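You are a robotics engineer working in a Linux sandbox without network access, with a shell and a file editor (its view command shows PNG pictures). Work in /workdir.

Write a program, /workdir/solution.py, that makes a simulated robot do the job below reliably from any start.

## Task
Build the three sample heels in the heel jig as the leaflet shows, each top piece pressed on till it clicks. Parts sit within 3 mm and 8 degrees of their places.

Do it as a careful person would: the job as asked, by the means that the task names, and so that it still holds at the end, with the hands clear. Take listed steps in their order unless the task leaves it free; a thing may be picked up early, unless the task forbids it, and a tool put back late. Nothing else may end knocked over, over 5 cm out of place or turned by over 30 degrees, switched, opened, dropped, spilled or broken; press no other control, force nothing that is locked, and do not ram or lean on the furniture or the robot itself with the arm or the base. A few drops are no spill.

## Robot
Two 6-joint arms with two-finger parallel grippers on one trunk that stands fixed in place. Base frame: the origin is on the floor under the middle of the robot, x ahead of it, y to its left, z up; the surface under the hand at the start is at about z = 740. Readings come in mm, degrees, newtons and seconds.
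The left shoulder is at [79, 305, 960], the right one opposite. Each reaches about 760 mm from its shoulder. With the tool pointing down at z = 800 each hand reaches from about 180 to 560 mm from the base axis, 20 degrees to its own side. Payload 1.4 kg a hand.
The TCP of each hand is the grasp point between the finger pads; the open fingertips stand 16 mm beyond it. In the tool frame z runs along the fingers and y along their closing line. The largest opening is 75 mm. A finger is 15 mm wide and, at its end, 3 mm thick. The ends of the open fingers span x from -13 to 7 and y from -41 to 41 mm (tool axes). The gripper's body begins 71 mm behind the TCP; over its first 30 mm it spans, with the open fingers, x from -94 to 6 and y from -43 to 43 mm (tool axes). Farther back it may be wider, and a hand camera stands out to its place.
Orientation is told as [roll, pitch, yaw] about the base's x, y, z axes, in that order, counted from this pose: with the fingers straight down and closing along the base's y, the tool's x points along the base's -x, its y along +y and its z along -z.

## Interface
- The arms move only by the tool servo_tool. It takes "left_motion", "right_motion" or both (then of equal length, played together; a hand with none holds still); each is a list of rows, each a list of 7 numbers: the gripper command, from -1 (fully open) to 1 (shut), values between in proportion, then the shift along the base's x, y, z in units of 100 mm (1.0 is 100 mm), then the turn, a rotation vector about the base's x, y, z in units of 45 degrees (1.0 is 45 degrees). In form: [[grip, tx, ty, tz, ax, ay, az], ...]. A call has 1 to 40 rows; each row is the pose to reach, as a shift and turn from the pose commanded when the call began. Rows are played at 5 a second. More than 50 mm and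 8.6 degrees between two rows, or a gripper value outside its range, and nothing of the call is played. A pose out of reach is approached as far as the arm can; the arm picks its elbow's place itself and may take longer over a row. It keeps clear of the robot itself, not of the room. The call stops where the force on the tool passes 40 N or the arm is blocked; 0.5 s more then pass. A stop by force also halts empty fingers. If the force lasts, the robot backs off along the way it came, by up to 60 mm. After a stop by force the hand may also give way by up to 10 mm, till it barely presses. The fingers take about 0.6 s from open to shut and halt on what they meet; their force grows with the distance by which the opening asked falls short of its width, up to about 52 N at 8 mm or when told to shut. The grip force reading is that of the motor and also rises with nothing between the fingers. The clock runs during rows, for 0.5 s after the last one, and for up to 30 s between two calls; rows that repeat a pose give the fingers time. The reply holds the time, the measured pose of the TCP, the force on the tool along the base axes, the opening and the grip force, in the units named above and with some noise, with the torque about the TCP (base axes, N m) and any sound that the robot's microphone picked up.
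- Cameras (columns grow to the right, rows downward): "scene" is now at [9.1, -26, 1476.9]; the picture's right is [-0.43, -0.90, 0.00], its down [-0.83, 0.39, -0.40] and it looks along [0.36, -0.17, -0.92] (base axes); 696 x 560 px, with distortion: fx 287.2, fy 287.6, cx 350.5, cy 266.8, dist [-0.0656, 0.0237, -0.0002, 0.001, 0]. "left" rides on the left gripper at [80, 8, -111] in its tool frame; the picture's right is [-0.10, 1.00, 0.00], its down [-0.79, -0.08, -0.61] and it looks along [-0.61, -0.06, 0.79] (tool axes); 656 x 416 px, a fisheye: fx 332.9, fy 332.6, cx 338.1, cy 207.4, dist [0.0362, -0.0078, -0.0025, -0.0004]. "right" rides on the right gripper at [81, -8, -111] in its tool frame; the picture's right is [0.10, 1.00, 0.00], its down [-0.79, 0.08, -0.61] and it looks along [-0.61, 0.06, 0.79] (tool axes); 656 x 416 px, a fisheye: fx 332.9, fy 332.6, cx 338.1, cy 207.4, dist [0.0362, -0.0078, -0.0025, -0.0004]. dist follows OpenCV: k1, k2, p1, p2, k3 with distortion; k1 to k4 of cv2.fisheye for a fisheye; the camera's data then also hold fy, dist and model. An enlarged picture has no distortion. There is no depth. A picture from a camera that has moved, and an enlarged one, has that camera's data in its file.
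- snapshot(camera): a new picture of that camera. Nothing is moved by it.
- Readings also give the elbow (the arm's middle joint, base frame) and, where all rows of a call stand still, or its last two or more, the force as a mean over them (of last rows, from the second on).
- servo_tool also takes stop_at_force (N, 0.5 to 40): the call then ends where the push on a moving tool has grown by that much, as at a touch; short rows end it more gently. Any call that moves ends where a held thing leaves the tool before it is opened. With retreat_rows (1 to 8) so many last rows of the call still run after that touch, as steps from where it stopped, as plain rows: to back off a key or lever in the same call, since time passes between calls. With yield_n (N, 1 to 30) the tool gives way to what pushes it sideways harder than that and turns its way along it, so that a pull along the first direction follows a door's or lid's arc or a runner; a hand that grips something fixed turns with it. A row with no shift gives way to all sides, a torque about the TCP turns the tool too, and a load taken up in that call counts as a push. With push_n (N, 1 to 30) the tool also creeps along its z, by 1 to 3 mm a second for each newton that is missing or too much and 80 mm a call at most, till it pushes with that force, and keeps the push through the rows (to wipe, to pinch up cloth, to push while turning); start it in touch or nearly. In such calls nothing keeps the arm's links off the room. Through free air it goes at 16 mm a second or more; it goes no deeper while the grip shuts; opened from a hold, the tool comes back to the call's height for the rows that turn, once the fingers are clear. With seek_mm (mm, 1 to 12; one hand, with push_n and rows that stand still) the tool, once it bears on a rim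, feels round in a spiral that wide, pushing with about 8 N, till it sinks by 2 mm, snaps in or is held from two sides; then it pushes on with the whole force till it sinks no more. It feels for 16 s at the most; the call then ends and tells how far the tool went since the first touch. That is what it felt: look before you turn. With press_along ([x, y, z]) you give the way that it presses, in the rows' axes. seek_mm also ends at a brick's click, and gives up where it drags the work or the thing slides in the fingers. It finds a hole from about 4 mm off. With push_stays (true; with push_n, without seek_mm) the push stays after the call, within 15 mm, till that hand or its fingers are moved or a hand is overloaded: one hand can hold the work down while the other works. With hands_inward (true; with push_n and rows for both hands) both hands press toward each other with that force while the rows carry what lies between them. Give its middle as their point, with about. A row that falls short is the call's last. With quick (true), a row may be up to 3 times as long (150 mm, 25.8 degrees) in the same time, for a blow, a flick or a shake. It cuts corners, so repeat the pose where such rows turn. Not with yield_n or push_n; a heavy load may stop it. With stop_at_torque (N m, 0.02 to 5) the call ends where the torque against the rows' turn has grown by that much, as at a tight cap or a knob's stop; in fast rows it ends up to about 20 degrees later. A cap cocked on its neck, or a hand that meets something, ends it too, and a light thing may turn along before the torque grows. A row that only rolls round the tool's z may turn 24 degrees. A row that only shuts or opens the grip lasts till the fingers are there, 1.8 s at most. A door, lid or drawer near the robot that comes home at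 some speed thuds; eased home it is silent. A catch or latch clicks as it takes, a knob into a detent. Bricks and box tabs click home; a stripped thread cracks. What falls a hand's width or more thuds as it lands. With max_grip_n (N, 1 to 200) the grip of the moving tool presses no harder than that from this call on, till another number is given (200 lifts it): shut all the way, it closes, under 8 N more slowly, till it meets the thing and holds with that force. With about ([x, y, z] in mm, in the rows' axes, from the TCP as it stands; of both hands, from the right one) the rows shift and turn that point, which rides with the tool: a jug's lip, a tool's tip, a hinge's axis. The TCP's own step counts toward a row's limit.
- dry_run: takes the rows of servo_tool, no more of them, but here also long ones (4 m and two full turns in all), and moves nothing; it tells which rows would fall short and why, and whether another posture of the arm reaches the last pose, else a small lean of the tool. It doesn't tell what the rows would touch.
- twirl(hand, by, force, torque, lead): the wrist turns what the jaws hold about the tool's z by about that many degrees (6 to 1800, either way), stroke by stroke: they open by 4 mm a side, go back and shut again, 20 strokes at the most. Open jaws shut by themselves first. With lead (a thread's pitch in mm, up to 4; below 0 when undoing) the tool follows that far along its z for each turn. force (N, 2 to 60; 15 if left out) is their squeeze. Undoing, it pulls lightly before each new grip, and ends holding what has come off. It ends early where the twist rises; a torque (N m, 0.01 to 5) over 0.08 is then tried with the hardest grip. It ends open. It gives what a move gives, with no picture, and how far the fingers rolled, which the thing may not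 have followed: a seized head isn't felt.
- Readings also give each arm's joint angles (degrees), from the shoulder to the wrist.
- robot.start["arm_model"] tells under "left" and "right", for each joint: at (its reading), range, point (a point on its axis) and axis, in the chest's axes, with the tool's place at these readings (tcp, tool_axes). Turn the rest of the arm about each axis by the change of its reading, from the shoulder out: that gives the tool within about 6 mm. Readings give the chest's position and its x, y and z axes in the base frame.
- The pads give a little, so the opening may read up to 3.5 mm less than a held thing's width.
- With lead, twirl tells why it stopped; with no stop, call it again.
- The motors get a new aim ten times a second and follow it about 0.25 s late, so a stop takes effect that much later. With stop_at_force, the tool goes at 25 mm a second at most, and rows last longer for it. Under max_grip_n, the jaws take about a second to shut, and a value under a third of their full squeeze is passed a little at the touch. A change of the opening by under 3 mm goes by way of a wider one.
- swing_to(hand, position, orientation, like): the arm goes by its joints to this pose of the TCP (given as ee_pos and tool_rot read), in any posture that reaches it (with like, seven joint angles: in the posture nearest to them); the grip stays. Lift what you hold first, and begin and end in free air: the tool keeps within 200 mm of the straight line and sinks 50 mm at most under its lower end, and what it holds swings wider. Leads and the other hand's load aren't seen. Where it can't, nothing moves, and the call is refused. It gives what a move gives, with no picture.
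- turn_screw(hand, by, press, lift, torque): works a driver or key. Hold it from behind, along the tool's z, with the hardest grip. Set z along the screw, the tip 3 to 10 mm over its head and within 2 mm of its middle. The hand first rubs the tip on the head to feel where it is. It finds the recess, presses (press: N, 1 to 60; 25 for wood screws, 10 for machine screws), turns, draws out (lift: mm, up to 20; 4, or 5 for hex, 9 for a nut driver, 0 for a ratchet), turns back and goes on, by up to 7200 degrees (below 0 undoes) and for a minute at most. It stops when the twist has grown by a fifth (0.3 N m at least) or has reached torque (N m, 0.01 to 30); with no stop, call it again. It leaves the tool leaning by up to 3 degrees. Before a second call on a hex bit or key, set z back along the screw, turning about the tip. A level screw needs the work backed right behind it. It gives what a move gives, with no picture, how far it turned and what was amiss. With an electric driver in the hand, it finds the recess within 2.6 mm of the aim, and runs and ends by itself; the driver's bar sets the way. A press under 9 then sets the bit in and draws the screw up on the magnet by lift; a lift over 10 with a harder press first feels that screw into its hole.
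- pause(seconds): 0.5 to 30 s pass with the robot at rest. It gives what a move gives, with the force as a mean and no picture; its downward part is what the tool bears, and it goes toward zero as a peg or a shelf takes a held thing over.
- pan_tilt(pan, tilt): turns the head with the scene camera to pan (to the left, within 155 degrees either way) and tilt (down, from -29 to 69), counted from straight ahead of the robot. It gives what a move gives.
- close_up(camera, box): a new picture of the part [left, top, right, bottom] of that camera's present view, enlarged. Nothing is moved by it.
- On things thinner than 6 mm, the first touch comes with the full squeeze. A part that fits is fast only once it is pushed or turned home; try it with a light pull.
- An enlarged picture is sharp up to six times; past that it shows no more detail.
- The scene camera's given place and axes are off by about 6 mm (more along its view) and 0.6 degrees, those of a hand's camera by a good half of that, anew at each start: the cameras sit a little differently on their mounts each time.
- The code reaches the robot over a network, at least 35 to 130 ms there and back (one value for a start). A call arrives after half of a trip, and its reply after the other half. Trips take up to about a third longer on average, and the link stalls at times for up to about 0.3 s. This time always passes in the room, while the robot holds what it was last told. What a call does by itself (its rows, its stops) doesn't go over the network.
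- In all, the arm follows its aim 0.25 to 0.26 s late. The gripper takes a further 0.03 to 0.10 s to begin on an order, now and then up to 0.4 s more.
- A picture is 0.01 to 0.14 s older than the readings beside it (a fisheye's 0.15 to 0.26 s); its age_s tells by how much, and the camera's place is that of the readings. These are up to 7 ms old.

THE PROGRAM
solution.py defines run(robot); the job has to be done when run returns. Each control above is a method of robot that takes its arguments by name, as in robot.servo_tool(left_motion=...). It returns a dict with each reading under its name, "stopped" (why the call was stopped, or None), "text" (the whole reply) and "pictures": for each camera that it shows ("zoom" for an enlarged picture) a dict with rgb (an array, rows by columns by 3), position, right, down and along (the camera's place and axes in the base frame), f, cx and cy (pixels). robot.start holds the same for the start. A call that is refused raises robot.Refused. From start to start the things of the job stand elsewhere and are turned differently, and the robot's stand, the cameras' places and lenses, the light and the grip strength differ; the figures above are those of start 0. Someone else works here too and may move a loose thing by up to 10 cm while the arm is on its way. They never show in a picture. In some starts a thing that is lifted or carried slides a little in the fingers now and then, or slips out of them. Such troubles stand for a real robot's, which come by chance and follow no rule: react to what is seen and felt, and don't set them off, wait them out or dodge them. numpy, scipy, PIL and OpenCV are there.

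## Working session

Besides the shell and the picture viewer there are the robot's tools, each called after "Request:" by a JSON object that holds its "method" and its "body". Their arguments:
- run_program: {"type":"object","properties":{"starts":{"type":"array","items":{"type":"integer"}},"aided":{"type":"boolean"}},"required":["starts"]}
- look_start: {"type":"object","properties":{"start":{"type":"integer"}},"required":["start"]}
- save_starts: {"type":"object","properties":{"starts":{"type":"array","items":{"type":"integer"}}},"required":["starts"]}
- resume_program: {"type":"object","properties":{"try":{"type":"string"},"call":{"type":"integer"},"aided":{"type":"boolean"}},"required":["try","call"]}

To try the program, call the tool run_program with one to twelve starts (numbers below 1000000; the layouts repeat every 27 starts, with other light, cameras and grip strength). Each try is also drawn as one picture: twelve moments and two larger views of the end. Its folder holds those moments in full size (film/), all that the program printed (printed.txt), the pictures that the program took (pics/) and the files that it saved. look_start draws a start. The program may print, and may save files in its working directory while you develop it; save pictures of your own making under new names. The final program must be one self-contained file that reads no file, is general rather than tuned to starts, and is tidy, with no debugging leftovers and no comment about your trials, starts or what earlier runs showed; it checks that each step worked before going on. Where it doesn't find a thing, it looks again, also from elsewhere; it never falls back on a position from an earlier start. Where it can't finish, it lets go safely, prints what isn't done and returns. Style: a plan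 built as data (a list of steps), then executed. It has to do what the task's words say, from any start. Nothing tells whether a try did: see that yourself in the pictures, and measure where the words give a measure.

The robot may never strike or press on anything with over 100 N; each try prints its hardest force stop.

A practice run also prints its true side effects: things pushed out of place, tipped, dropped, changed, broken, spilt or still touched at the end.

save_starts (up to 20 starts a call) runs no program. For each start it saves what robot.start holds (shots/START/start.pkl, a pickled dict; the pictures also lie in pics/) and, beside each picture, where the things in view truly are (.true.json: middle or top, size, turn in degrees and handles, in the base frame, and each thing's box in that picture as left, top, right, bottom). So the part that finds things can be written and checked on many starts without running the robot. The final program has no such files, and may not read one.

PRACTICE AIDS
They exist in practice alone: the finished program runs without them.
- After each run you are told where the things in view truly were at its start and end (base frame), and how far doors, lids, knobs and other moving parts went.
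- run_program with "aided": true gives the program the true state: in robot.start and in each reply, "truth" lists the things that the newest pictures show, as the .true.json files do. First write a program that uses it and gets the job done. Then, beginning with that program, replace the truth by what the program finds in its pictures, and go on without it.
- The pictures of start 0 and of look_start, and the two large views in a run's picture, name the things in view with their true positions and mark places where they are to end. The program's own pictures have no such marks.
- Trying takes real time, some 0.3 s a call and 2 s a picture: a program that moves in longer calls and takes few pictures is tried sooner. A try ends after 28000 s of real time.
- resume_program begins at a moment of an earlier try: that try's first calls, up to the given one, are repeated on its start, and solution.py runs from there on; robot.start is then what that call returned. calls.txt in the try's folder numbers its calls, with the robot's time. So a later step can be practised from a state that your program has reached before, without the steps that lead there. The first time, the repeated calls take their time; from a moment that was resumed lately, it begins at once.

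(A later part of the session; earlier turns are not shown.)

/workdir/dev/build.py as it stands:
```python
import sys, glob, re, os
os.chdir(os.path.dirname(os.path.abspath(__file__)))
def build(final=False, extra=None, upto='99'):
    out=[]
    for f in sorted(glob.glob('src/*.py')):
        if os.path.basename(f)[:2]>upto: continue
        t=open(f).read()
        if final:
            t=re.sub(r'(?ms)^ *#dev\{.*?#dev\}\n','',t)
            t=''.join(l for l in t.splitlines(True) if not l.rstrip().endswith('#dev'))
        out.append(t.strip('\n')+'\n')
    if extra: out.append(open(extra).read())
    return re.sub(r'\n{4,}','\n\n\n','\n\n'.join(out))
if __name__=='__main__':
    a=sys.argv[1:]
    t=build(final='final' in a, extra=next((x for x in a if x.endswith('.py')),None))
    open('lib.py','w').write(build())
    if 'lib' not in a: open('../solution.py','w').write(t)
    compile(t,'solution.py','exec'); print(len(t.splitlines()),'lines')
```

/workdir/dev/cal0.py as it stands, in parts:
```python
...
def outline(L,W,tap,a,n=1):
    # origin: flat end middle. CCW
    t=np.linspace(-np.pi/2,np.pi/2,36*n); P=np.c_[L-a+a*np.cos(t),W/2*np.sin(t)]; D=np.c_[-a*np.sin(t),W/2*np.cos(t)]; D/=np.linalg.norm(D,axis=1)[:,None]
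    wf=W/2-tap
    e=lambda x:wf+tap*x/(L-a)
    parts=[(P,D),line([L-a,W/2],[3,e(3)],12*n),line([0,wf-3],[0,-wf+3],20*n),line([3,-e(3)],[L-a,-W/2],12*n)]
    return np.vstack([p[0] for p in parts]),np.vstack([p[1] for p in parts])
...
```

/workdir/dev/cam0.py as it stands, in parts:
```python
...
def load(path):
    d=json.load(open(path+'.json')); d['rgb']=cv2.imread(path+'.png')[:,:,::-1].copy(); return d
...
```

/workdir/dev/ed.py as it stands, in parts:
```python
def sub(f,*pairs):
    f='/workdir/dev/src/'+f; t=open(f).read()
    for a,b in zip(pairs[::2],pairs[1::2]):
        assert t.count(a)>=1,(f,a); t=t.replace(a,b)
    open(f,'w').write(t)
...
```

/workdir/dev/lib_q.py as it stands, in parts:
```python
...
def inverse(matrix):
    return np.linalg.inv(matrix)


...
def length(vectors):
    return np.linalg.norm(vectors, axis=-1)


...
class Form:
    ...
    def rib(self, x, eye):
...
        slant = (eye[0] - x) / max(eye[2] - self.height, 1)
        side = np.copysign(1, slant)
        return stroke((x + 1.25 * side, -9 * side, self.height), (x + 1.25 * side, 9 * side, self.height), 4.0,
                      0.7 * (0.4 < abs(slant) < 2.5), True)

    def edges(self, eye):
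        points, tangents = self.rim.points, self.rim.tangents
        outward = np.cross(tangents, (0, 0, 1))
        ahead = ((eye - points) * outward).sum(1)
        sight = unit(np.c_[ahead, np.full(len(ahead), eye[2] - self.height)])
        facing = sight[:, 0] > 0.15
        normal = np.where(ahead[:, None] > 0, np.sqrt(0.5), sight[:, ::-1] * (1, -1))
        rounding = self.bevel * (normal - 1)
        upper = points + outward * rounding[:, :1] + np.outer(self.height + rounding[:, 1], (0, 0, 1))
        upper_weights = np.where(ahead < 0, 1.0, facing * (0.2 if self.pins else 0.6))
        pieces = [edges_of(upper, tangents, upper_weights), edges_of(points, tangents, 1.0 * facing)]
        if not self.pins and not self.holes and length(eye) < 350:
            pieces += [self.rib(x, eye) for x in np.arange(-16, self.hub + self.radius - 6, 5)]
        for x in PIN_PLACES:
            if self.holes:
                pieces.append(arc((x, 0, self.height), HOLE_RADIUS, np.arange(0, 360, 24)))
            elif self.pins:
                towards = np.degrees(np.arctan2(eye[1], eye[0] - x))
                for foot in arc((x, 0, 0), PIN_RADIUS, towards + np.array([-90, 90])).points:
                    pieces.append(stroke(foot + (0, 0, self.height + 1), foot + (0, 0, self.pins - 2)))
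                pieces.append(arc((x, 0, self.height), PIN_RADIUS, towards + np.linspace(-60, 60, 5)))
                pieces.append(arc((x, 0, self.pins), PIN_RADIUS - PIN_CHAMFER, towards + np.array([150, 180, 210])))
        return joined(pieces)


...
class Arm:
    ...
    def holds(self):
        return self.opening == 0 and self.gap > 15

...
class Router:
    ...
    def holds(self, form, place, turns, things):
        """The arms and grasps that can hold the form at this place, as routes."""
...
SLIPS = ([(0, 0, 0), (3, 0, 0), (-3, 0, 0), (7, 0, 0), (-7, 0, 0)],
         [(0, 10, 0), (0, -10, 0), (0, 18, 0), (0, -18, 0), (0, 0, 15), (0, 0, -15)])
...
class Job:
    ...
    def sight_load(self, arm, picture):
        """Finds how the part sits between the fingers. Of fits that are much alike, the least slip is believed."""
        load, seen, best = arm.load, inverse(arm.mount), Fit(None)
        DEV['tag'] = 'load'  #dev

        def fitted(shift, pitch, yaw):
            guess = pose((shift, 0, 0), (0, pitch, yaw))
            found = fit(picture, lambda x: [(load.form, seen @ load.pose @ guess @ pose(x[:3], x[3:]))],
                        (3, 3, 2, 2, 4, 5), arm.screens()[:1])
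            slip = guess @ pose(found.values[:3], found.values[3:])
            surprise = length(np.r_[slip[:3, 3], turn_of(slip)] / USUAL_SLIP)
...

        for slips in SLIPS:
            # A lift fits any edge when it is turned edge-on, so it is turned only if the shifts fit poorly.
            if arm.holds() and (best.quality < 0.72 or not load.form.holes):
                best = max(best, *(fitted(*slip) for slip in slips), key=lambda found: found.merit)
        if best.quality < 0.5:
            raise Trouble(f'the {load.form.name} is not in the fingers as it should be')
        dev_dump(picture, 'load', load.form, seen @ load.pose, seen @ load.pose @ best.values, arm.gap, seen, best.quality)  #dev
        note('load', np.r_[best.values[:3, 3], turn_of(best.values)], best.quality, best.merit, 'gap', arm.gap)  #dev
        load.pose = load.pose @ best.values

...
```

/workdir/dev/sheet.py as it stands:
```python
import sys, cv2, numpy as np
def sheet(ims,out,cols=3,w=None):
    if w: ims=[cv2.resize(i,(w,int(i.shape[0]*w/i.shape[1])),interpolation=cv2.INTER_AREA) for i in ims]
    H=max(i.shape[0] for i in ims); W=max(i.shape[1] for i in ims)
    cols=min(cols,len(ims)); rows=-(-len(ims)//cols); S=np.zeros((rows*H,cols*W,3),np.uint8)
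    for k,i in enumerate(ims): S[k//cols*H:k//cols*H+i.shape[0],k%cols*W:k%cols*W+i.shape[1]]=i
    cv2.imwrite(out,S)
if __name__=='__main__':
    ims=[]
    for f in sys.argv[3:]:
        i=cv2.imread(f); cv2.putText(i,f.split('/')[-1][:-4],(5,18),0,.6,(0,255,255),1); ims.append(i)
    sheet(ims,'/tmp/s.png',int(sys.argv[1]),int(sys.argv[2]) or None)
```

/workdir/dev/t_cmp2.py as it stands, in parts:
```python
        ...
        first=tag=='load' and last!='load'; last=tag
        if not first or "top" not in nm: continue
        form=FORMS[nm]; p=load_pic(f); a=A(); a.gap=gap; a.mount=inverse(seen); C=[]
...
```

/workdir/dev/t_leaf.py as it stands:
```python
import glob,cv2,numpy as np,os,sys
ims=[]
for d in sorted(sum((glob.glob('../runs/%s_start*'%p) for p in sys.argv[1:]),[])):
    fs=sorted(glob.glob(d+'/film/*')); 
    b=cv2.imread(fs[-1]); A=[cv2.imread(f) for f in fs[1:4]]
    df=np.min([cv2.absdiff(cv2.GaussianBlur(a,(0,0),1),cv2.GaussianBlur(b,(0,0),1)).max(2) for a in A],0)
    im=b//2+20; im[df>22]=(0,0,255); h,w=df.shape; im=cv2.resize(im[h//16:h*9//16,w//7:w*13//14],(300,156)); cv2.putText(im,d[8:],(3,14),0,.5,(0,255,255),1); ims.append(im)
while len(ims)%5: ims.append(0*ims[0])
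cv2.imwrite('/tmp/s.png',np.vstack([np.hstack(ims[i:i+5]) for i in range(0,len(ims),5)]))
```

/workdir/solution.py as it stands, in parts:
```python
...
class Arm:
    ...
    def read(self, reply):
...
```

```bash
cd /workdir/dev; python3 - <<'E'
from ed import *
sub('20_models.py',"if not self.pins and not self.holes and length(eye) < 350:","if not self.pins and not self.holes and 160 < length(eye) < 350:",
'''"""The foot of a top piece's rib, on the side that is turned to the eye and shows dark."""''',
'''"""The foot of a top piece's rib, where it shows dark. From afar, ribs are clearer than the outline."""''')
sub('70_job.py',"""        for slips in SLIPS:
            # A lift fits any edge when it is turned edge-on, so it is turned only if the shifts fit poorly.
            if arm.holds() and (best.quality < 0.72 or not load.form.holes):
""","""        # A part turned edge-on fits any edge, so one seen from low down is turned only if the shifts fit poorly.
        from_above = inverse(seen @ load.pose)[2, 3] > 60
        for slips in SLIPS:
            if arm.holds() and (from_above or best.quality < 0.72):
""")
E
python3 build.py; cp lib.py lib_q.py; sed -i 's/        if not first or "top" not in nm: continue/        if not first: continue/' t_cmp2.py
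(python3 t_replay.py ../runs/030_start* ../runs/026_start* > /tmp/a.txt 2>&1 & python3 t_replay.py ../runs/028_start* ../runs/031_start* > /tmp/b.txt 2>&1; wait); cat /tmp/a.txt /tmp/b.txt | tr -s ' ' | grep -v "030_start29 17[1-8]"
```

```text
1676 lines
030_start29 55 - large lift old q0.72 [ 0. -0.1 0. 0.1 -0. -0.2] new q0.78 m0.57 [-1.4 -0.4 1. 0.4 0.7 0.4] eye [-116. -9. 80.]
030_start29 161 F grey top p old q0.90 [ 0.8 -0.1 -0.6 1.1 5. -0.3] new q0.94 m0.72 [-1.8 -0.1 -0. 0.8 0. -0.6] eye [-96. -9. 108.]
030_start29 170 F orange top old q0.95 [ 2.7 0.3 -2.4 -0.7 4.5 -0.6] new q0.94 m0.77 [-1.2 -0.1 -0.3 -0.2 0.1 -0.2] eye [-95. -7. 109.]
030_start30 79 - middling l old q0.74 [-2.1 -0.1 0.5 -0.6 -3.1 0.1] new q0.72 m0.59 [-0.8 -0.1 0.4 -0.1 -0.7 0.1] eye [-100. -8. 114.]
030_start30 114 - tiny lift old q0.75 [-1.9 -0. 0.4 -0.5 -3.7 -0.2] new q0.74 m0.62 [-0.5 -0. 0.3 0. -0.5 -0.1] eye [-102. -9. 114.]
030_start32 93 - middling l old q0.75 [-1.4 -0. 1.3 0.1 0.4 0.7] new q0.78 m0.65 [-0.7 0. 0.4 -0.2 -0.4 0.4] eye [-95. 6. 114.]
030_start34 29 - medium hee old q0.81 [ 2.7 -0.2 -0.7 -0.2 1. 0.7] new q0.81 m0.62 [-0.7 0. 0.2 -0.2 -0.3 0.2] eye [-123. 7. 83.]
026_start10 115 - small lift old q0.77 [-0.1 -0.1 0.1 0.1 0.2 -0. ] new q0.85 m0.69 [ 0.6 -0.1 -0.7 0.4 -0.5 0.2] eye [-99. -8. 118.]
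026_start10 119 F tiny lift old q0.89 [-0.5 0.2 0.5 1.2 0.4 -2. ] new q0.94 m0.71 [ 1.1 -0. 0.1 1.2 0.1 -1.4] eye [-139. 7. 38.]
026_start11 20 - low heel s old q0.89 [ 0.7 -0. -0. -0. 0.5 0.1] new q0.84 m0.67 [-1.6 0. 0.1 -0.2 -1.2 0.3] eye [-119. 6. 76.]
026_start12 55 - large lift old q0.69 [-0.2 -0. 0.4 0. 0.1 0. ] new q0.72 m0.54 [ 0.8 0.3 -0.8 -0.5 -0.8 -0.3] eye [-99. -4. 113.]
026_start12 98 - small lift old q0.69 [-0.3 -0. 0.3 0.1 0.3 0.1] new q0.79 m0.58 [-1.6 -0.4 1.8 0.4 1.5 0.3] eye [-100. -6. 112.]
026_start14 43 - high heel old q0.78 [-0.4 -0. -0.1 -0.1 -0.4 0.2] new q0.87 m0.67 [ 3.2 -0.2 -0.7 -0. 0.5 0.8] eye [-132. 8. 63.]
026_start14 88 - middling l old q0.91 [-6. -0.2 -5.9 -0.7 19. -2.8] new q0.79 m0.56 [ 0.5 -0. -0. -0.1 0.2 0. ] eye [-133. -6. 46.]
/026_start8 138 - grey top p old q0.84 [-0.2 -0. 0. -0. -0. -0.1] new q0.90 m0.74 [-2.9 -0.2 0.5 0.1 0.4 0.5] eye [-142. 12. 31.]
914
028_start15 14 - low heel s old q0.76 [-1.1 0.4 2. 0.5 0.4 -0.3] new q0.83 m0.60 [ 0. 0. 0.2 0. -0. -0.3] eye [-46. 6. 143.]
028_start15 134 - black top old q0.86 [-0. 0. 0. -0. 0. 0.] new q0.94 m0.69 [-1.5 0.3 0.9 -0.4 0.7 -0.4] eye [-119. 7. 80.]
028_start31 150 - black top old q0.95 [ 6. -0.5 -2.6 0.7 3.5 0.7] new q0.91 m0.77 [-0.4 0.1 0.2 -0.5 -0.2 0.5] eye [-112. 7. 102.]
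028_start39 109 - small lift old q0.74 [-0.3 -0.1 0.3 0.1 0.2 0.1] new q0.84 m0.67 [-1.8 -0.4 1.5 0.5 1.2 0.5] eye [-112. -6. 98.]
028_start42 32 - medium hee old q0.85 [ 0.6 -0. 0.2 -0.2 1.1 0.1] new q0.84 m0.60 [-0.9 -0. 0.3 0.2 -0.5 -0.2] eye [-111. -8. 102.]
028_start42 78 - middling l old q0.72 [-1.9 0.5 1.4 -0.8 -0.2 -0.1] new q0.74 m0.57 [-0.3 0. 0.2 0.2 0. -0.3] eye [-98. 13. 108.]
028_start42 80 - middling l old q0.73 [ 3.5 0.1 -0.3 -0.4 7.3 -0.7] new q0.69 m0.59 [-0. 0.1 0.2 -0.1 0.4 -0.2] eye [-79. 12. 116.]
028_start43 26 - medium hee old q0.86 [-2.6 0. 0.1 0.5 -2.5 0. ] new q0.84 m0.62 [ 0. 0. -0.1 0. -0.1 -0.1] eye [-122. -5. 89.]
028_start43 51 F large lift old q0.53 [ 0.2 -0.6 -4.4 -0.2 -12.9 2.1] new q0.82 m0.61 [ 0.8 0. -1.7 0.6 -10.1 -1.1] eye [105. 6. 112.]
028_start43 59 - large lift old q0.74 [-2.3 -0.1 0.6 0.4 -2.9 -0.3] new q0.79 m0.58 [-1.5 -0.4 1.8 0.6 1.5 0.4] eye [-97. -5. 111.]
031_start35 143 F grey top p old q0.89 [-2.2 0.3 0.4 -0.7 0.7 2.5] new q0.88 m0.75 [-3.3 0.1 0.6 -0.5 0.8 0.4] eye [-139. 9. 32.]
909
```

Request:
{"method": "run_program", "body": {"starts": [45,46,54,55,56,57]}}

```text
start 45: the program ran to its end; ended at 940 s after 460 calls; force stops 0; side effects: none; picture: runs/032_start45/film.png
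truly, at the start (base frame, mm): low heel seat middle [348.0, 307.0, 758.0], turned -74.0 degrees; large lift middle [640.0, 331.0, 744.0], turned -106.0 degrees; middling lift middle [651.0, 111.0, 744.0], turned 177.0 degrees; medium heel seat middle [291.0, -143.0, 762.0], turned -179.0 degrees; large lift middle [645.0, 5.0, 744.0], turned 1.0 degrees; middling lift middle [506.0, 408.0, 744.0], turned 26.0 degrees; small lift middle [380.0, 71.0, 744.0], turned 80.0 degrees; high heel seat middle [617.0, -309.0, 766.0], turned 2.0 degrees; large lift middle [388.0, -71.0, 744.0], turned -102.0 degrees; middling lift middle [494.0, -298.0, 744.0], turned 120.0 degrees; small lift middle [361.0, -209.0, 744.0], turned -10.0 degrees; tiny lift middle [395.0, 400.0, 744.0], turned -31.0 degrees; top piece middle [501.0, -425.0, 744.0], turned 82.0 degrees; top piece middle [639.0, -74.0, 744.0], turned 179.0 degrees; top piece middle [306.0, 200.0, 744.0], turned -56.0 degrees
truly, at the end (base frame, mm): low heel seat middle [523.0, 96.0, 766.0], turned -89.0 degrees; large lift middle [523.0, -75.0, 767.0], turned -89.0 degrees; middling lift middle [522.0, 95.0, 775.0], turned -89.0 degrees; medium heel seat middle [523.0, 9.0, 770.0], turned -90.0 degrees; large lift middle [523.0, 10.0, 767.0], turned -90.0 degrees; middling lift middle [522.0, 9.0, 775.0], turned -90.0 degrees; small lift middle [521.0, -75.0, 783.0], turned -89.0 degrees; high heel seat middle [523.0, -75.0, 774.0], turned -89.0 degrees; large lift middle [523.0, 95.0, 767.0], turned -89.0 degrees; middling lift middle [522.0, -75.0, 775.0], turned -88.0 degrees; small lift middle [521.0, 10.0, 783.0], turned -90.0 degrees; tiny lift middle [520.0, -76.0, 791.0], turned -89.0 degrees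; top piece middle [520.0, 96.0, 784.0], turned -89.0 degrees; top piece middle [520.0, 9.0, 792.0], turned -90.0 degrees; top piece middle [519.0, -75.0, 800.0], turned -89.0 degrees
The three heels are built.

start 46: the program ran to its end; ended at 881 s after 428 calls; force stops 0; side effects: none; picture: runs/032_start46/film.png
truly, at the start (base frame, mm): low heel seat middle [347.0, 302.0, 758.0], turned -179.0 degrees; large lift middle [234.0, 506.0, 744.0], turned 57.0 degrees; middling lift middle [234.0, 291.0, 744.0], turned 32.0 degrees; medium heel seat middle [448.0, -298.0, 762.0], turned 127.0 degrees; large lift middle [253.0, -295.0, 744.0], turned -21.0 degrees; middling lift middle [365.0, 422.0, 744.0], turned -23.0 degrees; small lift middle [309.0, 92.0, 744.0], turned -44.0 degrees; high heel seat middle [581.0, -277.0, 766.0], turned 159.0 degrees; large lift middle [537.0, 6.0, 744.0], turned -67.0 degrees; middling lift middle [226.0, -106.0, 744.0], turned 70.0 degrees; small lift middle [366.0, -178.0, 744.0], turned 31.0 degrees; tiny lift middle [485.0, 326.0, 744.0], turned 161.0 degrees; top piece middle [561.0, -128.0, 744.0], turned 27.0 degrees; top piece middle [304.0, 15.0, 744.0], turned -75.0 degrees; top piece middle [555.0, 191.0, 744.0], turned -11.0 degrees; leaflet middle [726.0, 17.0, 873.0], turned -91.0 degrees
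truly, at the end (base frame, mm): low heel seat middle [423.0, 145.0, 766.0], turned -90.0 degrees; large lift middle [421.0, 60.0, 767.0], turned -89.0 degrees; middling lift middle [420.0, 60.0, 775.0], turned -89.0 degrees; medium heel seat middle [422.0, 60.0, 770.0], turned -90.0 degrees; large lift middle [422.0, -26.0, 767.0], turned -91.0 degrees; middling lift middle [421.0, 145.0, 775.0], turned -91.0 degrees; small lift middle [420.0, 59.0, 783.0], turned -90.0 degrees; high heel seat middle [423.0, -26.0, 774.0], turned -91.0 degrees; large lift middle [423.0, 145.0, 767.0], turned -90.0 degrees; middling lift middle [421.0, -26.0, 775.0], turned -91.0 degrees; small lift middle [420.0, -25.0, 783.0], turned -91.0 degrees; tiny lift middle [420.0, -25.0, 791.0], turned -91.0 degrees; top piece middle [420.0, 145.0, 784.0], turned -90.0 degrees; top piece middle [419.0, 60.0, 792.0], turned -90.0 degrees; top piece middle [419.0, -26.0, 800.0], turned -91.0 degrees
The three heels are built.

start 54: the program ran to its end; ended at 1003 s after 494 calls; force stops 0; side effects: none; picture: runs/032_start54/film.png
truly, at the start (base frame, mm): low heel seat middle [531.0, 195.0, 758.0], turned 51.0 degrees; large lift middle [631.0, 140.0, 744.0], turned 71.0 degrees; middling lift middle [439.0, 197.0, 744.0], turned -88.0 degrees; medium heel seat middle [541.0, -383.0, 762.0], turned -55.0 degrees; large lift middle [369.0, -203.0, 744.0], turned 147.0 degrees; middling lift middle [304.0, 116.0, 744.0], turned -118.0 degrees; small lift middle [383.0, 0.0, 744.0], turned -119.0 degrees; high heel seat middle [639.0, -245.0, 766.0], turned 31.0 degrees; large lift middle [390.0, -95.0, 744.0], turned -26.0 degrees; middling lift middle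 [418.0, -529.0, 744.0], turned 153.0 degrees; small lift middle [352.0, -365.0, 744.0], turned 44.0 degrees; tiny lift middle [615.0, -110.0, 744.0], turned -4.0 degrees; top piece middle [703.0, -410.0, 744.0], turned -44.0 degrees; top piece middle [686.0, -76.0, 744.0], turned -23.0 degrees; top piece middle [547.0, 85.0, 744.0], turned 113.0 degrees
truly, at the end (base frame, mm): low heel seat middle [523.0, -5.0, 766.0], turned -90.0 degrees; large lift middle [522.0, -175.0, 767.0], turned -91.0 degrees; middling lift middle [521.0, -4.0, 775.0], turned -90.0 degrees; medium heel seat middle [523.0, -90.0, 770.0], turned -90.0 degrees; large lift middle [522.0, -90.0, 767.0], turned -90.0 degrees; middling lift middle [521.0, -175.0, 775.0], turned -91.0 degrees; small lift middle [521.0, -90.0, 783.0], turned -90.0 degrees; high heel seat middle [523.0, -175.0, 774.0], turned -91.0 degrees; large lift middle [522.0, -4.0, 767.0], turned -90.0 degrees; middling lift middle [522.0, -89.0, 775.0], turned -90.0 degrees; small lift middle [520.0, -175.0, 783.0], turned -91.0 degrees; tiny lift middle [519.0, -175.0, 791.0], turned -91.0 degrees; top piece middle [520.0, -5.0, 784.0], turned -90.0 degrees; top piece middle [520.0, -90.0, 792.0], turned -90.0 degrees; top piece middle [518.0, -175.0, 800.0], turned -91.0 degrees
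Trouble: the high heel seat is not where it was.
The three heels are built.

start 55: the program ran to its end; ended at 851 s after 421 calls; force stops 0; side effects: none; picture: runs/032_start55/film.png
truly, at the start (base frame, mm): low heel seat middle [634.0, 84.0, 758.0], turned -7.0 degrees; large lift middle [647.0, 538.0, 744.0], turned -56.0 degrees; middling lift middle [627.0, 300.0, 744.0], turned -5.0 degrees; medium heel seat middle [369.0, 221.0, 762.0], turned -157.0 degrees; large lift middle [535.0, -107.0, 744.0], turned 134.0 degrees; middling lift middle [652.0, 394.0, 744.0], turned -113.0 degrees; small lift middle [435.0, 319.0, 744.0], turned -46.0 degrees; high heel seat middle [302.0, -178.0, 766.0], turned -5.0 degrees; large lift middle [342.0, 322.0, 744.0], turned 115.0 degrees; middling lift middle [525.0, -245.0, 744.0], turned -37.0 degrees; small lift middle [623.0, -10.0, 744.0], turned 8.0 degrees; tiny lift middle [405.0, 496.0, 744.0], turned 137.0 degrees; top piece middle [420.0, -96.0, 744.0], turned -96.0 degrees; top piece middle [369.0, 10.0, 744.0], turned 12.0 degrees; top piece middle [395.0, 121.0, 744.0], turned -46.0 degrees
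truly, at the end (base frame, mm): low heel seat middle [523.0, 195.0, 766.0], turned -90.0 degrees; large lift middle [523.0, 194.0, 767.0], turned -90.0 degrees; middling lift middle [521.0, 25.0, 775.0], turned -91.0 degrees; medium heel seat middle [523.0, 110.0, 770.0], turned -90.0 degrees; large lift middle [522.0, 26.0, 767.0], turned -91.0 degrees; middling lift middle [522.0, 194.0, 775.0], turned -90.0 degrees; small lift middle [520.0, 111.0, 783.0], turned -90.0 degrees; high heel seat middle [523.0, 25.0, 774.0], turned -90.0 degrees; large lift middle [522.0, 110.0, 767.0], turned -90.0 degrees; middling lift middle [521.0, 110.0, 775.0], turned -90.0 degrees; small lift middle [520.0, 25.0, 783.0], turned -91.0 degrees; tiny lift middle [519.0, 25.0, 791.0], turned -91.0 degrees; top piece middle [521.0, 195.0, 784.0], turned -90.0 degrees; top piece middle [519.0, 110.0, 792.0], turned -90.0 degrees; top piece middle [518.0, 25.0, 800.0], turned -91.0 degrees
The three heels are built.

start 56: the program ran to its end; ended at 1051 s after 502 calls; force stops 0; side effects: none; picture: runs/032_start56/film.png
truly, at the start (base frame, mm): low heel seat middle [430.0, 360.0, 758.0], turned 89.0 degrees; large lift middle [650.0, 194.0, 744.0], turned -11.0 degrees; middling lift middle [289.0, 380.0, 744.0], turned -32.0 degrees; medium heel seat middle [688.0, -245.0, 762.0], turned -8.0 degrees; large lift middle [521.0, -343.0, 744.0], turned -32.0 degrees; middling lift middle [604.0, 74.0, 744.0], turned 147.0 degrees; small lift middle [343.0, 202.0, 744.0], turned 110.0 degrees; high heel seat middle [366.0, -135.0, 766.0], turned 52.0 degrees; large lift middle [357.0, 87.0, 744.0], turned 128.0 degrees; middling lift middle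 [477.0, -464.0, 744.0], turned 0.0 degrees; small lift middle [276.0, -58.0, 744.0], turned 158.0 degrees; tiny lift middle [593.0, 320.0, 744.0], turned 155.0 degrees; top piece middle [312.0, -433.0, 744.0], turned 118.0 degrees; top piece middle [403.0, -270.0, 744.0], turned 117.0 degrees; top piece middle [436.0, 170.0, 744.0], turned 128.0 degrees
truly, at the end (base frame, mm): low heel seat middle [474.0, 45.0, 766.0], turned -89.0 degrees; large lift middle [472.0, -126.0, 767.0], turned -90.0 degrees; middling lift middle [472.0, -40.0, 775.0], turned -90.0 degrees; medium heel seat middle [474.0, -40.0, 770.0], turned -90.0 degrees; large lift middle [473.0, 46.0, 767.0], turned -89.0 degrees; middling lift middle [472.0, 45.0, 775.0], turned -90.0 degrees; small lift middle [470.0, -126.0, 783.0], turned -90.0 degrees; high heel seat middle [473.0, -126.0, 774.0], turned -90.0 degrees; large lift middle [473.0, -39.0, 767.0], turned -90.0 degrees; middling lift middle [472.0, -126.0, 775.0], turned -91.0 degrees; small lift middle [471.0, -40.0, 783.0], turned -90.0 degrees; tiny lift middle [470.0, -126.0, 791.0], turned -90.0 degrees; top piece middle [471.0, 45.0, 784.0], turned -90.0 degrees; top piece middle [470.0, -40.0, 792.0], turned -90.0 degrees; top piece middle [469.0, -125.0, 800.0], turned -90.0 degrees
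Trouble: the left arm was stopped (stopped in row 12 (left hand): the held thing left the tool).
The three heels are built.

start 57: the program ran to its end; ended at 852 s after 438 calls; force stops 0; side effects: none; picture: runs/032_start57/film.png
truly, at the start (base frame, mm): low heel seat middle [290.0, -108.0, 758.0], turned 61.0 degrees; large lift middle [374.0, 334.0, 744.0], turned 122.0 degrees; middling lift middle [539.0, 103.0, 744.0], turned -34.0 degrees; medium heel seat middle [384.0, -483.0, 762.0], turned -67.0 degrees; large lift middle [595.0, -174.0, 744.0], turned -156.0 degrees; middling lift middle [374.0, 108.0, 744.0], turned 89.0 degrees; small lift middle [321.0, -9.0, 744.0], turned -99.0 degrees; high heel seat middle [366.0, -337.0, 766.0], turned -31.0 degrees; large lift middle [263.0, 169.0, 744.0], turned -77.0 degrees; middling lift middle [341.0, -231.0, 744.0], turned 64.0 degrees; small lift middle [574.0, -292.0, 744.0], turned -3.0 degrees; tiny lift middle [485.0, 229.0, 744.0], turned -14.0 degrees; top piece middle [263.0, -467.0, 744.0], turned -150.0 degrees; top piece middle [285.0, -310.0, 744.0], turned 169.0 degrees; top piece middle [603.0, -7.0, 744.0], turned -162.0 degrees
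truly, at the end (base frame, mm): low heel seat middle [473.0, -5.0, 766.0], turned -90.0 degrees; large lift middle [473.0, -174.0, 767.0], turned -90.0 degrees; middling lift middle [472.0, -4.0, 775.0], turned -91.0 degrees; medium heel seat middle [473.0, -90.0, 770.0], turned -90.0 degrees; large lift middle [473.0, -4.0, 767.0], turned -90.0 degrees; middling lift middle [471.0, -90.0, 775.0], turned -90.0 degrees; small lift middle [470.0, -90.0, 783.0], turned -90.0 degrees; high heel seat middle [474.0, -175.0, 774.0], turned -91.0 degrees; large lift middle [471.0, -89.0, 767.0], turned -90.0 degrees; middling lift middle [472.0, -174.0, 775.0], turned -90.0 degrees; small lift middle [471.0, -174.0, 783.0], turned -89.0 degrees; tiny lift middle [471.0, -174.0, 791.0], turned -91.0 degrees; top piece middle [470.0, -5.0, 784.0], turned -90.0 degrees; top piece middle [469.0, -90.0, 792.0], turned -90.0 degrees; top piece middle [469.0, -175.0, 800.0], turned -91.0 degrees
The three heels are built.
```

```bash
cd /workdir/dev; python3 t_leaf.py 032; for d in ../runs/032_start*; do echo "== $d snaps $(grep -c 'heard: snap' $d/notes.txt) tries>2: $(grep -E ' IN [3-9]' $d/notes.txt | wc -l)"; grep -E "!!|LIMIT" $d/notes.txt | cut -c1-170; done; grep -B9 -A22 "left the tool" ../runs/032_start56/notes.txt | grep -vE "  stack" | cut -c1-200 | head -44
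```

```text
== ../runs/032_start45 snaps 3 tries>2: 0
== ../runs/032_start46 snaps 3 tries>2: 0
== ../runs/032_start54 snaps 3 tries>2: 0
[13] !! TROUBLE the high heel seat is not where it was
== ../runs/032_start55 snaps 3 tries>2: 0
== ../runs/032_start56 snaps 3 tries>2: 0
[17] !! TROUBLE the left arm was stopped (stopped in row 12 (left hand): the held thing left the tool)
== ../runs/032_start57 snaps 3 tries>2: 6
[15] == STEP  seat LOW low heel seat left 0.00 10.00 [401.05 376.3 ] False 1.85 t 94.50
[15]   move [-0.52  0.04 -1.73] [0.03 0.88 0.35] F [ 0.1 -0.1  1. ] sur [ 0.07 -0.78  0.74 -0.87 -0.19  0.44] dq [   2.11   -1.49   -0.66    3.32   20.45 -177.87]
[16] sight low heel seat [ 2.24 -5.62 -0.85 -0.42 -0.2   0.    0.09] 0.96 0.77
[16]   move [ 1.    1.39 -0.03] [-0.02  0.18 -0.21] F [-0.3 -1.6  1.4] sur [-0.16 -0.37  0.61 -0.37 -0.04 -0.37] dq [ 2.08  4.29  4.13 -9.41  0.27  2.37]
[17] sight low heel seat [-0.76  0.    0.05 -0.2  -0.33 -0.    0.07] 0.93 0.72
[17]   move [ 2.65 -0.55 -0.05] [ 0.12 -0.28 -0.14] F [ 0.1 -0.3  1.2] sur [ 0.   -0.19  0.    0.11 -0.04  0.  ] dq [ 0.    3.74  0.   -2.82 -0.37  0.  ]
[17]  DOWN [ 2.72 -0.52 -0.06]
[17]   grip 0 14 55.00 14.10
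[17]   grip 0 200 54.70 54.90
[17]   TEXT ['stopped in row 12 (left hand): the held thing left the tool; the commanded pose is now the measured one'] None
[17] !! TROUBLE the left arm was stopped (stopped in row 12 (left hand): the held thing left the tool)
[17]   move [-1.37  2.05  3.82] [ 0.41 -0.21  0.78] F [1.7 3.5 0.1] sur [-0.58  0.32  0.65 -0.5   0.04  0.2 ] dq [ 55.31 -26.49  13.35  12.49  -9.3   92.5 ]
[23] part middling lift [ 472.93 -460.01] 90.05 0.90
[23] part middling lift [398.67 567.88] -45.48 0.90
[23] part middling lift [283.78 391.09] 58.26 0.90
[23] part grey top piece [ 401.12 -260.79] -153.31 0.89
[23] part tiny lift [593.52 335.38] -115.35 0.87
[23] part black top piece [ 310.28 -423.59] -151.75 0.87
[23] part large lift [ 514.34 -339.5 ] 57.98 0.85
[23] part orange top piece [435.09 181.71] -142.83 0.85
[23] part low heel seat [400.77 408.59] 109.15 0.82
[23] part small lift [273.63 -45.89] -112.14 0.80
[23] part medium heel seat [ 683.2  -241.98] 81.72 0.79
[23] part large lift [358.22 100.84] -141.67 0.78
[23] part high heel seat [ 366.91 -130.27] 142.19 0.78
[23] part small lift [343.66 214.82] -160.20 0.76
[23] part large lift [649.05 200.05] 78.64 0.75
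[23] == STEP  seat LOW low heel seat left 0.00 18.00 [400.77 408.59] False 2.76 t 121.40
[23]   move [-0.02  1.11  0.27] [ 0.2  -0.24  0.15] F [0.3 1.  1.9] sur [-0.11  0.21 -0.25  0.3  -0.14  0.06] dq [ -53.87   26.27  -10.07  -13.87   17.89 -102.46]
[24] sight low heel seat [ 3.1   3.13  0.   -0.66 -0.4  -0.24  0.22] 0.96 0.79
[24]   move [-1.06  0.51  1.22] [ 0.01 -0.    0.08] F [ 0.  -1.1  1.7] sur [-0.12  0.32 -0.21 -0.1  -0.01 -0.04] dq [ 1.47  4.69  4.18 -8.55  0.48  1.27]
[25] sight low heel seat [-0.02 -1.81 -0.11 -0.   -0.22 -0.05  0.38] 0.87 0.67
[25]   move [ 1.38 -0.25  0.49] [ 0.03 -0.76 -0.06] F [ 0.1 -0.6  1.8] sur [ 0.    0.42 -0.    0.89  0.15 -0.  ] dq [ 0.    3.78  0.   -3.3   0.3   0.  ]
```

View /tmp/s.png

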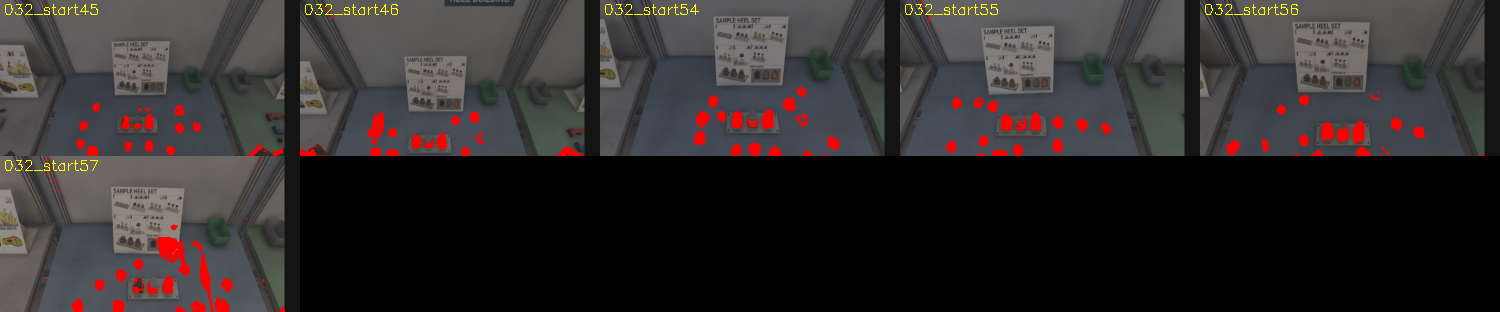

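```bash
cd /workdir/dev; ls ../runs/032_start57/film | head -20; cat t_leaf.py; F=($(ls ../runs/032_start57/film/*)); python3 sheet.py 2 640 ${F[0]} ${F[11]}; grep -E " IN [0-9]|== STEP" ../runs/032_start57/notes.txt | uniq | awk '/STEP/{s=$0} / IN [1-9]/{if(s){print s; s=""}; print}' | cut -c1-140
```

```text
00_0s.png
01_35s.png
02_71s.png
03_126s.png
04_158s.png
05_206s.png
06_261s.png
07_325s.png
08_411s.png
09_573s.png
10_710s.png
11_852s.png
import glob,cv2,numpy as np,os,sys
ims=[]
for d in sorted(sum((glob.glob('../runs/%s_start*'%p) for p in sys.argv[1:]),[])):
    fs=sorted(glob.glob(d+'/film/*')); 
    b=cv2.imread(fs[-1]); A=[cv2.imread(f) for f in fs[1:4]]
    df=np.min([cv2.absdiff(cv2.GaussianBlur(a,(0,0),1),cv2.GaussianBlur(b,(0,0),1)).max(2) for a in A],0)
    im=b//2+20; im[df>22]=(0,0,255); h,w=df.shape; im=cv2.resize(im[h//16:h*9//16,w//7:w*13//14],(300,156)); cv2.putText(im,d[8:],(3,14),0,.5,(0,255,255),1); ims.append(im)
while len(ims)%5: ims.append(0*ims[0])
cv2.imwrite('/tmp/s.png',np.vstack([np.hstack(ims[i:i+5]) for i in range(0,len(ims),5)]))
[16] == STEP  seat LOW low heel seat right 0.00 10.00 [ 300.58 -113.09] False 23.55 t 94.20
[22]  IN 1 [1.8  0.65 0.28] [-0.72  0.46  0.06] wish [0. 0.]
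[23]  IN 2 [2.47 0.74 0.29] [-0.85  0.3   0.05] wish [0. 0.]
[24]  IN 3 [-0.01  0.2  -3.94] [-0.91  0.75  0.03] wish [0. 0.]
[25] == STEP  seat MEDIUM medium heel seat right 0.00 10.00 [ 381.51 -488.06] False 0.00 t 149.40
[31]  IN 1 [-0.1  -0.59 -4.91] [-0.82  0.59  0.07] wish [0. 0.]
[86] == STEP  thread HIGH middling lift right 0.00 10.00 [ 309.94 -166.88] False 0.23 t 543.80
[92]  IN 1 [ 1.1  -0.6  -1.35] [-1.9   1.7  -0.52] wish [0. 0.]
[93]  IN 1 [ -0.43  -0.36 -11.54] [-2.   3.  -0.7] wish [0. 0.]
[119] == STEP  cap LOW black top piece right 0.00 10.00 [ 263.95 -465.7 ] False 11.98 t 724.30
[125]  IN 1 [ 0.7  -0.46 -1.2 ] [-1.66  0.4  -0.79] wish [0. 0.]
[126]  IN 1 [ 0.78 -0.38 -1.28] [-1.87  0.69 -0.71] wish [0. 0.]
[127]  IN 2 [ 1.39  0.15 -1.26] [-1.8   0.69 -0.64] wish [-0.25  0.  ]
[128]  IN 3 [-0.78 -0.64 -1.15] [-1.72  0.94 -0.55] wish [-0.25  0.  ]
[129]  IN 3 [-0.76 -0.41 -1.21] [-2.04  1.29 -0.51] wish [-0.25  0.  ]
[130]  IN 4 [-0.47  0.42 -5.23] [-2.01  1.52  0.47] wish [0. 0.]
[130] == STEP  cap MEDIUM grey top piece right 0.00 10.00 [ 289.34 -309.13] False 3.01 t 775.20
[136]  IN 1 [-0.27 -0.14 -3.63] [-0.2   1.62  0.01] wish [0. 0.]
[136] == STEP  cap HIGH orange top piece right 0.00 10.00 [ 490.35 -404.77] False 0.00 t 812.20
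[143]  IN 1 [-0.51  0.65 -5.1 ] [-1.01  0.48 -0.71] wish [0. 0.]
```

View /tmp/s.png

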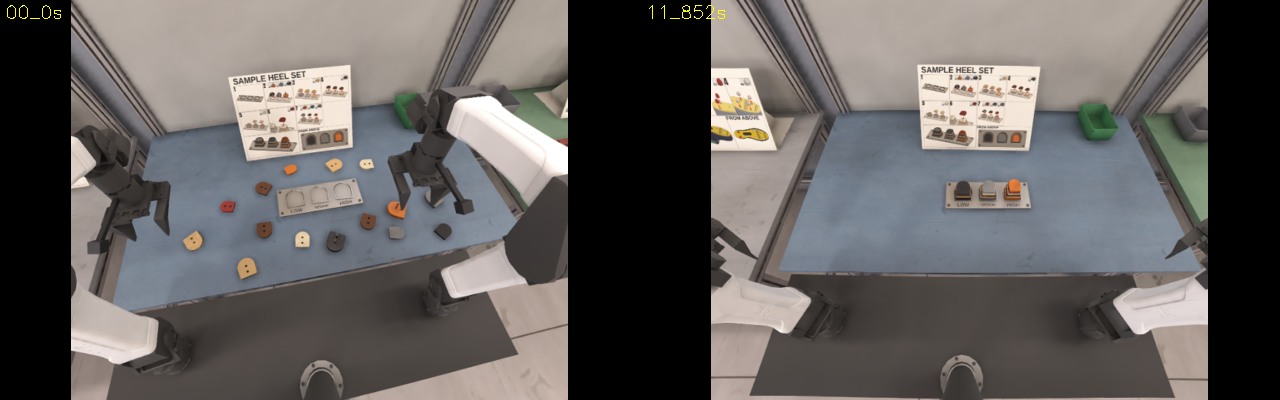

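```bash
cd /workdir/dev; cp -r src src_032; cp ../solution.py solution_dev_032.py; python3 build.py final; cd ..; wc -l solution.py; awk 'length>120' solution.py | head; grep -nE "DEV|note\(|pickle|#dev|open\(|imwrite|truth|import os|time\." solution.py; python3 -m pyflakes solution.py 2>&1 | head; python3 - <<'E'
import ast,re,collections
t=open('/workdir/solution.py').read(); tree=ast.parse(t)
names=collections.Counter(re.findall(r'[A-Za-z_]\w*',t))
defs=set()
for n in ast.walk(tree):
    if isinstance(n,(ast.FunctionDef,ast.ClassDef)): defs.add(n.name)
    if isinstance(n,ast.Name) and isinstance(n.ctx,ast.Store): defs.add(n.id)
    if isinstance(n,ast.Attribute) and isinstance(n.ctx,ast.Store): defs.add(n.attr)
    if isinstance(n,ast.alias): defs.add(n.asname or n.name)
print('used once:',[d for d in defs if names[d]<2])
E
grep -nE "^\s*#|  # " solution.py | cut -c1-170; sed -n '/def sight_load/,/def sight_pocket/p' solution.py; sed -n '/def rib/,/^POCKETS/p' solution.py
```

```text
1612 lines
1612 solution.py
python3.13: No module named pyflakes
used once: []
29:# ---------------------------------------------------------------------------------------- poses
79:# ----------------------------------------------------------------------------------- kinematics
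122:# --------------------------------------------------------------------------------------- shapes
235:# The straight edges of the letters of LOW, MEDIUM and HIGH on the jig: from x, y to x, y.
280:    # Each slice: its z, its least and greatest x, and the finger's thickness there.
310:# ------------------------------------------------------------------------------------- pictures
387:# Quality is the share of the model's points that lie on edges; in the merit, faint edges count for less.
485:# The tones of the parts' tops, less the table's: log red / green, log blue / green, log brightness.
570:# -------------------------------------------------------------------------------------- leaflet
592:# First of all, parts that the heels would shut in are fetched out from behind the jig.
605:# ----------------------------------------------------------------------------------------- arms
612:# The joints' stiffness, in N mm of work for a degree of motion, for each degree of lead.
614:# Near its full stretch the elbow is moved slowly, and it is never straightened further than this.
617:# How far a hand may be from where it is believed to be: x, y, z and three turns.
622:# The room that a travelling hand leaves to the leaflet and the bin, and by how much it may be drawn in for that.
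903:# ---------------------------------------------------------------------------------------- bench
908:# The robot's own mounting plate (its front, half width and top) and the radius of its shoulders.
1054:# --------------------------------------------------------------------------------------- routes
1060:# The hand's yaw against the part's, and the risk of that grasp. Between 24 and 90 the part is squeezed out.
1066:# Two hand poses are much the same if their entries differ by less than this.
1220:# ------------------------------------------------------------------------------------------ job
1224:# Where each hand's camera goes to search the table: x and y of the left hand, mirrored for the right.
1227:# The play of a seat in its pocket (z, x, y, yaw) and of a lift on its pins (x, y, yaw).
1229:# How far above a held part's bottom the fingertips have to be for it to go into its place.
1231:# How far below the pocket's rim or the pins' tips a part's bottom is once it has gone in.
1233:# How a part may have slid in the fingers (x, pitch, yaw), and by how much it commonly does.
1237:# Where a part's place may truly be, from where it is seen.
1257:    # Finding things
1329:        # A part turned edge-on fits any edge, so one seen from low down is turned only if the shifts fit poorly.
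1371:    # Handling parts
1523:            # A top piece that has clicked must be let go, or the whole heel would be lifted with it.
1531:    # Steps
    def sight_load(self, arm, picture):
        """Finds how the part sits between the fingers. Of fits that are much alike, the least slip is believed."""
        load, seen, best = arm.load, inverse(arm.mount), Fit(None)

        def fitted(shift, pitch, yaw):
            guess = pose((shift, 0, 0), (0, pitch, yaw))
            found = fit(picture, lambda x: [(load.form, seen @ load.pose @ guess @ pose(x[:3], x[3:]))],
                        (3, 3, 2, 2, 4, 5), arm.screens()[:1])
            slip = guess @ pose(found.values[:3], found.values[3:])
            surprise = length(np.r_[slip[:3, 3], turn_of(slip)] / USUAL_SLIP)
            return Fit(slip, found.quality, found.merit - 0.02 * surprise)

        # A part turned edge-on fits any edge, so one seen from low down is turned only if the shifts fit poorly.
        from_above = inverse(seen @ load.pose)[2, 3] > 60
        for slips in SLIPS:
            if arm.holds() and (from_above or best.quality < 0.72):
                best = max(best, *(fitted(*slip) for slip in slips), key=lambda found: found.merit)
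        if best.quality < 0.5:
            raise Trouble(f'the {load.form.name} is not in the fingers as it should be')
        load.pose = load.pose @ best.values

    def sight_pocket(self, arm, pocket):
    def rib(self, x, eye):
        """The foot of a top piece's rib, where it shows dark. From afar, ribs are clearer than the outline."""
        slant = (eye[0] - x) / max(eye[2] - self.height, 1)
        side = np.copysign(1, slant)
        return stroke((x + 1.25 * side, -9 * side, self.height), (x + 1.25 * side, 9 * side, self.height), 4.0,
                      0.7 * (0.4 < abs(slant) < 2.5), True)

    def edges(self, eye):
        points, tangents = self.rim.points, self.rim.tangents
        outward = np.cross(tangents, (0, 0, 1))
        ahead = ((eye - points) * outward).sum(1)
        sight = unit(np.c_[ahead, np.full(len(ahead), eye[2] - self.height)])
        facing = sight[:, 0] > 0.15
        normal = np.where(ahead[:, None] > 0, np.sqrt(0.5), sight[:, ::-1] * (1, -1))
        rounding = self.bevel * (normal - 1)
        upper = points + outward * rounding[:, :1] + np.outer(self.height + rounding[:, 1], (0, 0, 1))
        upper_weights = np.where(ahead < 0, 1.0, facing * (0.2 if self.pins else 0.6))
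        pieces = [edges_of(upper, tangents, upper_weights), edges_of(points, tangents, 1.0 * facing)]
        if not self.pins and not self.holes and 160 < length(eye) < 350:
            pieces += [self.rib(x, eye) for x in np.arange(-16, self.hub + self.radius - 6, 5)]
        for x in PIN_PLACES:
            if self.holes:
                pieces.append(arc((x, 0, self.height), HOLE_RADIUS, np.arange(0, 360, 24)))
            elif self.pins:
                towards = np.degrees(np.arctan2(eye[1], eye[0] - x))
                for foot in arc((x, 0, 0), PIN_RADIUS, towards + np.array([-90, 90])).points:
                    pieces.append(stroke(foot + (0, 0, self.height + 1), foot + (0, 0, self.pins - 2)))
                pieces.append(arc((x, 0, self.height), PIN_RADIUS, towards + np.linspace(-60, 60, 5)))
                pieces.append(arc((x, 0, self.pins), PIN_RADIUS - PIN_CHAMFER, towards + np.array([150, 180, 210])))
        return joined(pieces)


POCKETS = {'LOW': (2.2, 85.0), 'MEDIUM': (2.2, 0.0), 'HIGH': (2.2, -85.0)}
```

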